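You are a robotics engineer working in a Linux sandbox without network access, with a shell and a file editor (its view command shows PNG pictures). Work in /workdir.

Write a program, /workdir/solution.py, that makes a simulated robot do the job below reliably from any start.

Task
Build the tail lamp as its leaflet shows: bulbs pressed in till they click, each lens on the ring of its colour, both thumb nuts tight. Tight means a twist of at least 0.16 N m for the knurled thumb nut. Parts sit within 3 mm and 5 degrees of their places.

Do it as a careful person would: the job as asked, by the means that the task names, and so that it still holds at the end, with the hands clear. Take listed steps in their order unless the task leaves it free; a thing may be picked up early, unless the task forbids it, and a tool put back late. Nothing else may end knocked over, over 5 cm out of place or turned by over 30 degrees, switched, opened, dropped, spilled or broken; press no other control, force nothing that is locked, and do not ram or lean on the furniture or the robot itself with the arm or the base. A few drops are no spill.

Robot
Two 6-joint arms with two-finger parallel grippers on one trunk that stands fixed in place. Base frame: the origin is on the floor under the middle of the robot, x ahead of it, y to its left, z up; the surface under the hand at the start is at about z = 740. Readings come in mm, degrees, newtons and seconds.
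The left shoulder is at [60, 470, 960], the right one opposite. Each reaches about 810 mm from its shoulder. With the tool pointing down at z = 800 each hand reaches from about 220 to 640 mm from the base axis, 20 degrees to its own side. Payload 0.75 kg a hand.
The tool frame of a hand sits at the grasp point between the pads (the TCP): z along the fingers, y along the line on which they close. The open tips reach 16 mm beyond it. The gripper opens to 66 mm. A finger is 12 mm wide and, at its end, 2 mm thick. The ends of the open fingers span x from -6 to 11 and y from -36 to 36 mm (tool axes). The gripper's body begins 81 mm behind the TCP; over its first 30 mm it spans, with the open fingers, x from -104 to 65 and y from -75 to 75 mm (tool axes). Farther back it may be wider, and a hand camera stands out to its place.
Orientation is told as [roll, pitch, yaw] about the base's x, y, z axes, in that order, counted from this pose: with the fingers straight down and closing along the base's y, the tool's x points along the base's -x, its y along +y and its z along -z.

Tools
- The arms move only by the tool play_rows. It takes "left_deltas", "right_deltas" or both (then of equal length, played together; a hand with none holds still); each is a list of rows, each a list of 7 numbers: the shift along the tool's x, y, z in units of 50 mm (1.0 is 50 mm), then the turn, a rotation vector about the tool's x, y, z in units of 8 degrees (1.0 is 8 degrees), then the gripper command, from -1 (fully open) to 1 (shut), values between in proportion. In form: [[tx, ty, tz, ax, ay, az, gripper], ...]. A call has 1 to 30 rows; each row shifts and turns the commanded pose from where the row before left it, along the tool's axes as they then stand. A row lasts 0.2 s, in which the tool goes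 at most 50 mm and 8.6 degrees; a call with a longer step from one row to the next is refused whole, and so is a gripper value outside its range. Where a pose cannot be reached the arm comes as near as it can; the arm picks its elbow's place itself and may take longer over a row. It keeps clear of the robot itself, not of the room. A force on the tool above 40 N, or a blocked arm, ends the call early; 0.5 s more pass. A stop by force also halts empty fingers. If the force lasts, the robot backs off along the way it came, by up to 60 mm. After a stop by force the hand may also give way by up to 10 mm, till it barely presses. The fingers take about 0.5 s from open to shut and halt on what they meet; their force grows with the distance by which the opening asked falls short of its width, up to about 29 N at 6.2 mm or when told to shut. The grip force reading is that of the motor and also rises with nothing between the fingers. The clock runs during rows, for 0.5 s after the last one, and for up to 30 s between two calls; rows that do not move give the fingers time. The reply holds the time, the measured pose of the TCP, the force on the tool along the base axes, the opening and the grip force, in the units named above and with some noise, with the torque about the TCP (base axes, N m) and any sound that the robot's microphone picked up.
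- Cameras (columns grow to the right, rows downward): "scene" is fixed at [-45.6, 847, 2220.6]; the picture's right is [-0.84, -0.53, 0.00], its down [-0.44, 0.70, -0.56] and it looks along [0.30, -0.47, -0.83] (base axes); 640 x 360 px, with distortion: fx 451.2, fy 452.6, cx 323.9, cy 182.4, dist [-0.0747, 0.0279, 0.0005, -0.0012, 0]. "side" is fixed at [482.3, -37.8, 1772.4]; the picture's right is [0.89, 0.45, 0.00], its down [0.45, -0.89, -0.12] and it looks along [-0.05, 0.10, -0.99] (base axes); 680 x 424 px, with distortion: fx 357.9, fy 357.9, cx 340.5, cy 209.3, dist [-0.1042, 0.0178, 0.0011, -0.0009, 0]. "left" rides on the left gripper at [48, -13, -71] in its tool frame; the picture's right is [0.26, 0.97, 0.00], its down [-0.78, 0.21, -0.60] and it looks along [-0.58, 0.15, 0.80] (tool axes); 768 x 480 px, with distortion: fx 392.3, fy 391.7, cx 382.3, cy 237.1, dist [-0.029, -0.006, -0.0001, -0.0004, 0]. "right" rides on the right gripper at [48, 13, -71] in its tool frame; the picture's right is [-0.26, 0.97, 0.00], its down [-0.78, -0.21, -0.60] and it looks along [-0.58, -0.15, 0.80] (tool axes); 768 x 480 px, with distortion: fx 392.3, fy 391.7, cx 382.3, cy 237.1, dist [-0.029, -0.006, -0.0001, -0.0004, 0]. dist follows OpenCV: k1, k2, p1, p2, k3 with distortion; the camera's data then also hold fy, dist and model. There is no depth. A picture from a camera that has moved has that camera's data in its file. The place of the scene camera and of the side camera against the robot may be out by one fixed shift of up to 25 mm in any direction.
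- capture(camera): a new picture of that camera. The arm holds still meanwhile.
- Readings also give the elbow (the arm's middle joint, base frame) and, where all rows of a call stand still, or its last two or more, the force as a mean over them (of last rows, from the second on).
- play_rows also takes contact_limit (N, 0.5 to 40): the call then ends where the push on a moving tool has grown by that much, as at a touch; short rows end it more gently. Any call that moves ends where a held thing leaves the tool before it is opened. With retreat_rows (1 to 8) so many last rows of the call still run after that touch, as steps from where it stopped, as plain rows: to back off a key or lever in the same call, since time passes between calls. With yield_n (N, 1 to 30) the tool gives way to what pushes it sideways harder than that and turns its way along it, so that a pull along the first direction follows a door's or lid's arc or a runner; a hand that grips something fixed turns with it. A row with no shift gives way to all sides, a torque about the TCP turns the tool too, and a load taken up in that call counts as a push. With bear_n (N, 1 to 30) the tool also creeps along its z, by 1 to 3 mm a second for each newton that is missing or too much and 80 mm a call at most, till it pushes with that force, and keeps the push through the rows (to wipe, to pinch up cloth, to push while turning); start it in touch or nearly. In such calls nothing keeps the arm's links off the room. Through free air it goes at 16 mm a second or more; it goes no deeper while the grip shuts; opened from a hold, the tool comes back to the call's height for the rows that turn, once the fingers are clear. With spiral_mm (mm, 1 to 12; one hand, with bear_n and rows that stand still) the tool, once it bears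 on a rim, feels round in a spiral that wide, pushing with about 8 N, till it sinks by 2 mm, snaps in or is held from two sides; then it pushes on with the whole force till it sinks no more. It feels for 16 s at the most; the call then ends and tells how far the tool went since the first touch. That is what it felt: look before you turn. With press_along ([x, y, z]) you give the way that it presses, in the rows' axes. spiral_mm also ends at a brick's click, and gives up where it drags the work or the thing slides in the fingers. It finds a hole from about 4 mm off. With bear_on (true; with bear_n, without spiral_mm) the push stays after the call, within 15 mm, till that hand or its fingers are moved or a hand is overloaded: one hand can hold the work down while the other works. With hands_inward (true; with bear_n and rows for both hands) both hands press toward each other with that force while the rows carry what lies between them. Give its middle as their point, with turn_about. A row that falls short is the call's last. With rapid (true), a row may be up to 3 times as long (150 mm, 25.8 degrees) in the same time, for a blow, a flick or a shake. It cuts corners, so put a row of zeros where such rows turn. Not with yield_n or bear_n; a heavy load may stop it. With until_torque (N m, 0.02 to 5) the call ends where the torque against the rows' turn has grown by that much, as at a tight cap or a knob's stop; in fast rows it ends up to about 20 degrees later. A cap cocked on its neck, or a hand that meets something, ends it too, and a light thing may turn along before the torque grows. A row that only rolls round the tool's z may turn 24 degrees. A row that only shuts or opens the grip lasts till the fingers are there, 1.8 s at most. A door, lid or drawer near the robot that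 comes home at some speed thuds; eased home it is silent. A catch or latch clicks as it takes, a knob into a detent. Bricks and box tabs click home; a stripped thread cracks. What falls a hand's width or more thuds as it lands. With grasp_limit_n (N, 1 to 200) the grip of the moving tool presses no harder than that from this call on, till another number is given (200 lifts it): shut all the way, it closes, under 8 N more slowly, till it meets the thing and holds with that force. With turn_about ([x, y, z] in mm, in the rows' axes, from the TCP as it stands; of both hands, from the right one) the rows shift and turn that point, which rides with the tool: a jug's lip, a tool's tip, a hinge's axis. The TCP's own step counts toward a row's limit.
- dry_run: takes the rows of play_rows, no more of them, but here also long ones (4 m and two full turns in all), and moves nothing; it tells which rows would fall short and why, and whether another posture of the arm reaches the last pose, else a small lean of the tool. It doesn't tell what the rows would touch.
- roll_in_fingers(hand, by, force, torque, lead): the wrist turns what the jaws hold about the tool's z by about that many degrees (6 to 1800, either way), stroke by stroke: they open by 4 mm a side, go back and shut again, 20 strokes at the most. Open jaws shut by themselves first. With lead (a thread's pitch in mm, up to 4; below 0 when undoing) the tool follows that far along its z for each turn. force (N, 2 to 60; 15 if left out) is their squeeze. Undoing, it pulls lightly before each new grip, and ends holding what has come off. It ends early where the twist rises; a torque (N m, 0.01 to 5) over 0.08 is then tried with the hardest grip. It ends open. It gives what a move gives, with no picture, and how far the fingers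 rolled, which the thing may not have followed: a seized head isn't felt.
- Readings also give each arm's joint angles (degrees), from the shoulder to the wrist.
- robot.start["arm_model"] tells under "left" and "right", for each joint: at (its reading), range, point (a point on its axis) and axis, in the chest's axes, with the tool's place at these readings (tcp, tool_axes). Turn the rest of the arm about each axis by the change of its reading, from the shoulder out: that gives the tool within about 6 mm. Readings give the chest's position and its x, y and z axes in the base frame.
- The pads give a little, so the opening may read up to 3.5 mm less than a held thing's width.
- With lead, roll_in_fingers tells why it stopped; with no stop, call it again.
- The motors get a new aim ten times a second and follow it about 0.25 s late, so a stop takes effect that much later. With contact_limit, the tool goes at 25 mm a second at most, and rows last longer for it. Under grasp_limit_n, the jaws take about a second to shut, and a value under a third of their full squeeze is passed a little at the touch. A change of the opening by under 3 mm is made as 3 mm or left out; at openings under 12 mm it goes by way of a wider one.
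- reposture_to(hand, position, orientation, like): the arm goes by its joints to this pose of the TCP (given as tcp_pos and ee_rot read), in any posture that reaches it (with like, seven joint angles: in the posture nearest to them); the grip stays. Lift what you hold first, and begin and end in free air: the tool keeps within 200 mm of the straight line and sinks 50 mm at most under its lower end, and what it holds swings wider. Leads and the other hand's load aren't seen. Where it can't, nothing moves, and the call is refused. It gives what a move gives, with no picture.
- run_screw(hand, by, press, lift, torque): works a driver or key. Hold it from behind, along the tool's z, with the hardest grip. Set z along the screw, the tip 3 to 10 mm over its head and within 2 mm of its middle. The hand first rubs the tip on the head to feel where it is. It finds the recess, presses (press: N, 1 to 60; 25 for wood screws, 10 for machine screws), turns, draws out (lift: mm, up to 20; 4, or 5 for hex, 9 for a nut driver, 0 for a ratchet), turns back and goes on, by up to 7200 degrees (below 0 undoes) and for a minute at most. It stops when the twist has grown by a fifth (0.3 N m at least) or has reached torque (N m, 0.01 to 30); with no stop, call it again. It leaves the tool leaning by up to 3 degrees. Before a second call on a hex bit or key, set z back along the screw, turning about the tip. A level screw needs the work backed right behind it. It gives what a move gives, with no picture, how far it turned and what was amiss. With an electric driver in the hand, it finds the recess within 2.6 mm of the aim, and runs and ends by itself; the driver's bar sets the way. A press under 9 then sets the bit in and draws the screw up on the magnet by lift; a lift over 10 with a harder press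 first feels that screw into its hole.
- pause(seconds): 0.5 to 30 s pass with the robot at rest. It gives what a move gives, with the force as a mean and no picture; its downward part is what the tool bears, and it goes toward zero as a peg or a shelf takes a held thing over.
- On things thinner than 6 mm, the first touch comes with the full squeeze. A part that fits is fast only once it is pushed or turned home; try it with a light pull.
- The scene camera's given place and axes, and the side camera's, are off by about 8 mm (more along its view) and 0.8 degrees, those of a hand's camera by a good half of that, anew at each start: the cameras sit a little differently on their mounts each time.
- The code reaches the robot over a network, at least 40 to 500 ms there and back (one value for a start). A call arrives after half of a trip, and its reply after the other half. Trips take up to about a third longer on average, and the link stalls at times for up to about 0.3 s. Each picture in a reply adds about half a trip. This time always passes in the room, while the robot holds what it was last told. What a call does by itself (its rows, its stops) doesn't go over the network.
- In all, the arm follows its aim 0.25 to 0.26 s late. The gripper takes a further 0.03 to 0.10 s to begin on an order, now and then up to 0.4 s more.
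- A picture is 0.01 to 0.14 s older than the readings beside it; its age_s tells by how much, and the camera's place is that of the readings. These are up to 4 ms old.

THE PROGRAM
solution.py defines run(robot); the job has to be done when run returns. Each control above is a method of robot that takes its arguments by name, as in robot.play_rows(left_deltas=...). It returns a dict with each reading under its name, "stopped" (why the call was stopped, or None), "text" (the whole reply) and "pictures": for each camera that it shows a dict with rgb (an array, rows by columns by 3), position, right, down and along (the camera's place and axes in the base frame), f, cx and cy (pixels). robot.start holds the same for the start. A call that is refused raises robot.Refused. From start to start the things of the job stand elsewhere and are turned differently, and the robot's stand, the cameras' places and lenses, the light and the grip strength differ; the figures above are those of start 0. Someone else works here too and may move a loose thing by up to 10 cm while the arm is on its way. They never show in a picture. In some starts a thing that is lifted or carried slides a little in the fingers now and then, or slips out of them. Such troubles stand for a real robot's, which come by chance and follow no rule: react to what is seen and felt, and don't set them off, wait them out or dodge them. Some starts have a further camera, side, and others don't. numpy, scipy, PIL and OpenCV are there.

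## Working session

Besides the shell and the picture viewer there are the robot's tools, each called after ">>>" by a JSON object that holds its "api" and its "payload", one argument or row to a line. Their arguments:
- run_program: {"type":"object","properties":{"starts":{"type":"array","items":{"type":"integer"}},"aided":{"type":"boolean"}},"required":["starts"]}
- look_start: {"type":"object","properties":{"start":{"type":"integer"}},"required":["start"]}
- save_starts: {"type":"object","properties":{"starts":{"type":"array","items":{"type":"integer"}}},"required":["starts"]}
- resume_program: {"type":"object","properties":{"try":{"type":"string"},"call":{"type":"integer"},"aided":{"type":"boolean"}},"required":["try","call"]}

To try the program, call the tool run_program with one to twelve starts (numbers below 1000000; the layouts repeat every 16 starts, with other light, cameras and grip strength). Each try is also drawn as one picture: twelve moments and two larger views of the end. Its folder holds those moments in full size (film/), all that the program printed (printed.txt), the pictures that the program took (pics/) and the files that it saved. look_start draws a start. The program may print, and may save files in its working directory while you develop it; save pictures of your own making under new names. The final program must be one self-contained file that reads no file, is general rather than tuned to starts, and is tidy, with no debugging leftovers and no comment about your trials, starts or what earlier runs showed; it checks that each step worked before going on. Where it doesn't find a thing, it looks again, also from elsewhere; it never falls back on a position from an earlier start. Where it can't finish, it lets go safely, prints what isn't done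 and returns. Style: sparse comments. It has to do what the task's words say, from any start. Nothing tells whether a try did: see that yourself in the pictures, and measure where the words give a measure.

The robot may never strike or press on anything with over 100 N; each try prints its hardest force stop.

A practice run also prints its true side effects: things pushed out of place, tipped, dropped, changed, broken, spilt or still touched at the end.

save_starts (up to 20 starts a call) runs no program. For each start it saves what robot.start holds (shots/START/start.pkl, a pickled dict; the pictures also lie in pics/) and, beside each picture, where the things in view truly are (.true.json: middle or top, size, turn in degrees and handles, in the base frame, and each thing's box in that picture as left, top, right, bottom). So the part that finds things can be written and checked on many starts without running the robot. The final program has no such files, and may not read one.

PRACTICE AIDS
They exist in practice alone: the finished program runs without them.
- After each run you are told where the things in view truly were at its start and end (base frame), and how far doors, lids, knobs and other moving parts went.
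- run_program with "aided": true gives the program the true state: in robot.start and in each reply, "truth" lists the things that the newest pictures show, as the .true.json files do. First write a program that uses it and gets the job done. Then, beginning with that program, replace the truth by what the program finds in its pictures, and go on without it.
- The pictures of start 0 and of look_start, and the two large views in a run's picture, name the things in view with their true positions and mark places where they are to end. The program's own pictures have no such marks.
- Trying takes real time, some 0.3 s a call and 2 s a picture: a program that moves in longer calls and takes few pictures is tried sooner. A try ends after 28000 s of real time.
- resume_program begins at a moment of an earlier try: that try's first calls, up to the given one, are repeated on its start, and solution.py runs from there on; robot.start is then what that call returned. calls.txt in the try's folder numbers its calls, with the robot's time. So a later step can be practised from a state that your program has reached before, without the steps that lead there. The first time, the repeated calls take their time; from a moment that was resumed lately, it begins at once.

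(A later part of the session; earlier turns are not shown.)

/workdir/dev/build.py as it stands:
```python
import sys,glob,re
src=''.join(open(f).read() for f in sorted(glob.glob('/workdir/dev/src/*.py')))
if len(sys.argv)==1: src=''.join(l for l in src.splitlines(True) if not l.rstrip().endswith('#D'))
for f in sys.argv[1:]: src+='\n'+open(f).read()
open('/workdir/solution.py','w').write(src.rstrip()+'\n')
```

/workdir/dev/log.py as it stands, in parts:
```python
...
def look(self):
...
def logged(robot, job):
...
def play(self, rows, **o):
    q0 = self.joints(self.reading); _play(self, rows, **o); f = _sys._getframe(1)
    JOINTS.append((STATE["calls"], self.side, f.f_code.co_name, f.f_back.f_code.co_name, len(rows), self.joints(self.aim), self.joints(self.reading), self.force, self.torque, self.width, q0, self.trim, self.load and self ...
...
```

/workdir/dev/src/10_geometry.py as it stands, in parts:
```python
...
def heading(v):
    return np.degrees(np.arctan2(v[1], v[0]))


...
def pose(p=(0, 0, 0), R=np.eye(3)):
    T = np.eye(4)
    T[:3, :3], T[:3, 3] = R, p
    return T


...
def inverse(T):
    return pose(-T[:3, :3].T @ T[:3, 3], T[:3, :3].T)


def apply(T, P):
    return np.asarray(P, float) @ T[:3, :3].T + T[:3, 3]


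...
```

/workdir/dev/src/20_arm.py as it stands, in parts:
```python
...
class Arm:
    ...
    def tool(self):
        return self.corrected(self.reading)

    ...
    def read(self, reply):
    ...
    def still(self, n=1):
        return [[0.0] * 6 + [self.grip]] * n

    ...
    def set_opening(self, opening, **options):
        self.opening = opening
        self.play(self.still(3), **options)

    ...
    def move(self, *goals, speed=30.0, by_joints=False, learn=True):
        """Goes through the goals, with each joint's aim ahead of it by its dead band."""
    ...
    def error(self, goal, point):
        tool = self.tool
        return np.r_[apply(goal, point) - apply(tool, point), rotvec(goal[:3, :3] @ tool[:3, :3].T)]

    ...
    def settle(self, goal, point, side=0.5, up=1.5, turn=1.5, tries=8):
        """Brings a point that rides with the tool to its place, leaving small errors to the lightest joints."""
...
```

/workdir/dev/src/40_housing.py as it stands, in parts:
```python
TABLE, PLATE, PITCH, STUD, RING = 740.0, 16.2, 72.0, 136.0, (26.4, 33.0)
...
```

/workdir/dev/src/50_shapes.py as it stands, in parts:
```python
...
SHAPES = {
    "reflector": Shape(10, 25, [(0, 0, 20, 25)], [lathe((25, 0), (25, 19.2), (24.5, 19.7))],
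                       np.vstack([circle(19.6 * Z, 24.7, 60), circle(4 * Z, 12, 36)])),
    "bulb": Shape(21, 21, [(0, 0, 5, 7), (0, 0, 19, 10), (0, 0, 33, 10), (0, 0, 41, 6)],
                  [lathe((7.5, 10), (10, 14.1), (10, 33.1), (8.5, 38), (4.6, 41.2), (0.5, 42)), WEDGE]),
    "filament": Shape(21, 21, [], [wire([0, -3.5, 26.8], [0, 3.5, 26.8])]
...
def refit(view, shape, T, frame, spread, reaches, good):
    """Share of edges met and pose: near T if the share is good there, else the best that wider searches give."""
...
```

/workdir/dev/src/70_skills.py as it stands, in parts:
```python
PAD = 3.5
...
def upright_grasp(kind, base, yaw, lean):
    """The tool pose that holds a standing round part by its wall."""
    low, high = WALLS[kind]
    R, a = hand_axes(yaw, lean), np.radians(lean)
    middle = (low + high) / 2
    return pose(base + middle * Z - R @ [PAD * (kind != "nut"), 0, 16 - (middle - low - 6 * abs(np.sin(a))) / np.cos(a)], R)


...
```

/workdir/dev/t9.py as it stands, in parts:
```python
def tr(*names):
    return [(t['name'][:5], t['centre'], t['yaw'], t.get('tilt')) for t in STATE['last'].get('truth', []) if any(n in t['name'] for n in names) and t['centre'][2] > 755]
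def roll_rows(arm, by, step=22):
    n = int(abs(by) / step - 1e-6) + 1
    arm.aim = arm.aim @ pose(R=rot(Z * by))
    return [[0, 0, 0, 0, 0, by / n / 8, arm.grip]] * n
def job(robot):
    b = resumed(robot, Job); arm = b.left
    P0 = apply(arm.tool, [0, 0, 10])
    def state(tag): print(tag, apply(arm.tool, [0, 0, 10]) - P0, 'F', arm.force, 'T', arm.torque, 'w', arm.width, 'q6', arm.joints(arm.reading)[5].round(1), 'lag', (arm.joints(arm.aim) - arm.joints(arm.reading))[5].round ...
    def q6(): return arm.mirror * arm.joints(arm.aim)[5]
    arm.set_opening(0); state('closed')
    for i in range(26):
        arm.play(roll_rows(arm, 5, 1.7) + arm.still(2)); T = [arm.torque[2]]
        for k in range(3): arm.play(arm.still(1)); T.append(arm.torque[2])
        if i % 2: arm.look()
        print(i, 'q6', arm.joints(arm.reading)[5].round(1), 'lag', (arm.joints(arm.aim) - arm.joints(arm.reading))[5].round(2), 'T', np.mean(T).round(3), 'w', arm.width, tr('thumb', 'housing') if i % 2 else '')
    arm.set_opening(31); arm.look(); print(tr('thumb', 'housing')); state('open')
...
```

```bash
cd /workdir && python - <<'E'
s=open('dev/t9.py').read()
s=s[:s.index("    arm.set_opening(0); state('closed')")]+'''    for target in (0.12, 0.16, 0.2, 0.24, 0.28, 0.34):
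        view = arm.look(); T = b.housing @ pose([0, STUD, 27]); T = pose([*apply(view.tool, [0, 0, 10])[:2], T[2, 3]])
        share, T = refit(view, SHAPES["nut"], T, T, [3, 3, 0.5, 0.1, 0.1, 0.01], (2, 1.2, 0.8, 0.5), 0.8)
        print('nut', round(share, 2), apply(inverse(view.tool), apply(T, 7 * Z)), tr('thumb', 'housing'))
        goal = upright_grasp("nut", T[:3, 3], heading(-arm.tool[:3, 0]) + (25 if target > 0.12 else 0), 0) @ pose(-PAD * X)
        arm.move(goal, speed=10); arm.settle(goal, [PAD, 0, 10], side=0.7, up=0.8); print('err', arm.error(goal, [PAD, 0, 10]))
        arm.set_opening(0); state('closed')
        try: arm.play(roll_rows(arm, 36, 3) + arm.still(1), until_torque=target); state(f'{target} no stop')
        except Trouble: state(f'{target} stop')
        arm.set_opening(31)
    arm.look(); print(tr('thumb', 'housing')); state('open')
def run(robot): logged(robot, job)
'''
open('dev/t9.py','w').write(s)
E
python dev/build.py dev/log.py tmp/resume.py dev/t9.py
```

```text
(no output)
```

>>> {"api": "resume_program", "payload": {
  "try": "017_start10",
  "call": 554,
  "aided": true
}}

```text
start 10: the program ran to its end; ended at 1146 s after 65 calls; force stops 0; side effects: none; picture: runs/020_start10/film.png
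truly, at the start (base frame, mm): tail lamp housing middle [434.0, 15.0, 757.0], turned -89.0 degrees; lamp reflector middle [308.0, 381.0, 750.0], turned -30.0 degrees; orange lens middle [316.0, -347.0, 765.0], turned -20.0 degrees; lamp reflector middle [430.0, 331.0, 750.0], turned 14.0 degrees; red lens middle [324.0, -110.0, 765.0], turned 134.0 degrees; lamp reflector middle [552.0, 370.0, 750.0], turned -144.0 degrees; white lens middle [435.0, -283.0, 765.0], turned 77.0 degrees; chrome bezel middle [544.0, 54.0, 752.0], turned -89.0 degrees; wedge bulb middle [530.0, 262.0, 750.0], turned 27.0 degrees; wedge bulb middle [473.0, 243.0, 750.0], turned 92.0 degrees; wedge bulb middle [408.0, -179.0, 750.0], turned 146.0 degrees; knurled thumb nut middle [407.0, 248.0, 747.0], turned -162.0 degrees; knurled thumb nut middle [517.0, -213.0, 747.0], turned 66.0 degrees; tail lamp leaflet middle [752.0, 181.0, 873.0], turned -81.0 degrees; dirty filter middle [456.0, -463.0, 762.0], turned -86.0 degrees
truly, at the end (base frame, mm): tail lamp housing middle [436.0, 22.0, 757.0], turned -89.0 degrees; orange lens middle [442.0, 93.0, 781.0], turned -81.0 degrees; red lens middle [442.0, 21.0, 781.0], turned 178.0 degrees; lamp reflector middle [443.0, -50.0, 766.0], turned 132.0 degrees; white lens middle [443.0, -50.0, 781.0], turned 90.0 degrees; chrome bezel middle [443.0, 21.0, 763.0], turned -89.0 degrees; wedge bulb middle [444.0, -50.0, 779.0], turned 91.0 degrees; knurled thumb nut middle [441.0, 158.0, 774.0], turned -16.0 degrees; knurled thumb nut middle [517.0, -213.0, 747.0], turned 66.0 degrees; tail lamp leaflet middle [752.0, 181.0, 873.0], turned -81.0 degrees; kit box leaflet middle [684.0, -313.0, 873.0], turned 91.0 degrees; dirty filter middle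 [456.0, -463.0, 762.0], turned -86.0 degrees; blue kit box left lid wing middle [868.0, -130.0, 741.0], turned to 0.0 degrees (shut 90.0, open 0.0); blue kit box left back ear middle [860.0, -235.0, 741.0], turned to 0.0 degrees (shut 90.0, open 0.0)
truly, parts that move: blue kit box left lid wing turns from 90 (shut) to 0 (open) degrees: 0 at the start, 0 to 0 on the way, 0 at the end; blue kit box left back ear turns from 90 (shut) to 0 (open) degrees: 0 at the start, 0 to 0 on the way, 0 at the end
[('tail ', [436.0, 22.0, 757.0], -89.0, 0), ('knurl', [441.0, 158.0, 774.0], -16.0, 0)]
open [2.49 7.95 0.34] F [-0.85  0.52  0.14] T [-0.08 -0.1  -0.01] w 31.5 q6 77.5 lag -1.58
calls 619 pictures 7 clock 1145.0 real 208 cpu 1
```

```bash
cd /workdir && cat runs/020_start10/out.txt | cut -c1-200 | grep -v "near\|view\|^right_\|^chest" | sed "s/'tail ', //; s/'knurl', //; s/\.0,/,/g"
```

```text
   refit [0.88]nut 0.88 [-0.62  1.02 10.22] [([437, 17, 757.0], -89, 0), ([442, 153, 774.0], 13, 0)]
err [ 0.62 -0.64  1.12 -0.29 -0.28 -0.25]
closed [ 3.37 -1.19  0.07] F [-0.35  0.35 -0.02] T [ 0.01  0.1  -0.02] w 22.0 q6 1.4 lag -0.96
   [566] play_rows stopped: stopped in row 3 (left hand): the torque grew by the amount asked; the commanded pose is now the measured one
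0.12 stop [ 3.29 -1.17  0.08] F [-0.6 -0.1  0. ] T [-0.29  0.08 -0.1 ] w 22.0 q6 -1.9 lag -0.69
   refit [0.58, 0.85]nut 0.85 [ 2.66 -0.03 10.43] [([437, 17, 757.0], -89, 0), ([442, 153, 774.0], 10, 0)]
err [ 0.17  0.01  0.4  -0.52 -0.18 -0.46]
closed [4.84 0.12 0.62] F [-0.07  0.21 -0.21] T [-0.14 -0.02  0.01] w 21.8 q6 24.3 lag -1.51
   [573] play_rows stopped: stopped in row 3 (left hand): the torque grew by the amount asked; the commanded pose is now the measured one
0.16 stop [ 4.36 -0.07  0.73] F [ 0.5  0.4 -0.6] T [-0.3  -0.01 -0.06] w 21.5 q6 18.8 lag -1.13
   refit [0.42, 0.82]nut 0.82 [ 2.85  0.09 11.07] [([437, 18, 757.0], -89, 0), ([442, 154, 774.0], 9, 0)]
err [-0.16 -0.    0.5   0.02 -0.18 -1.13]
closed [5.31 1.64 0.29] F [0.15 0.21 0.22] T [ 0.08 -0.07 -0.05] w 21.5 q6 44.9 lag -1.78
   [581] play_rows stopped: stopped in row 3 (left hand): the torque grew by the amount asked; the commanded pose is now the measured one
0.2 stop [5.3  1.65 0.28] F [-1.4  1.3 -0.3] T [-0.22 -0.09 -0.15] w 21.5 q6 39.2 lag -1.2
   refit [0.37, 0.87]nut 0.87 [ 3.27  1.12 10.75] [([437, 18, 757.0], -89, 0), ([442, 154, 774.0], 4, 0)]
err [ 1.06 -1.44  1.41 -0.58 -0.51 -1.47]
closed [ 4.08  4.48 -0.19] F [0.23 0.22 0.39] T [ 0.15  0.12 -0.01] w 21.8 q6 66.6 lag -2.13
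   [594] play_rows stopped: stopped in row 7 (left hand): the torque grew by the amount asked; the commanded pose is now the measured one
0.24 stop [ 4.8   3.81 -0.27] F [-0.9  1.5  0.9] T [-0.22 -0.07 -0.07] w 21.8 q6 50.7 lag -1.2
   refit [0.31, 0.81]nut 0.81 [ 3.79 -0.05 10.35] [([437, 19, 757.0], -89, 0), ([441, 156, 774.0], -12, 0)]
err [ 0.01  0.01  0.13 -0.27 -0.46 -1.12]
closed [3.26 5.5  0.88] F [-1.98  1.46  0.05] T [-0.28 -0.16  0.04] w 21.8 q6 77.2 lag -1.91
   [604] play_rows stopped: stopped in row 3 (left hand): the torque grew by the amount asked; the commanded pose is now the measured one
0.28 stop [3.7  6.   0.91] F [-0.9  1.9  0.2] T [-0.15 -0.08 -0.14] w 22.0 q6 74.3 lag -1.2
   refit [0.33, 0.85]nut 0.85 [ 2.64  0.4  11.7 ] [([436, 20, 757.0], -89, 0), ([442, 156, 774.0], -13, 0)]
err [ 0.37  0.1   0.28 -0.4  -0.36 -1.82]
closed [2.24 7.6  0.53] F [-3.11  2.22  0.04] T [-0.21 -0.22  0.02] w 22.0 q6 102.3 lag -2.46
   [617] play_rows stopped: stopped in row 10 (left hand): the torque grew by the amount asked; the commanded pose is now the measured one
0.34 stop [3.2  7.85 0.68] F [-0.9  1.1  0.5] T [-0.08 -0.03 -0.1 ] w 21.8 q6 77.1 lag -1.2
[([436, 22, 757.0], -89, 0), ([441, 158, 774.0], -16, 0)]
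open [2.49 7.95 0.34] F [-0.85  0.52  0.14] T [-0.08 -0.1  -0.01] w 31.5 q6 77.5 lag -1.58
```

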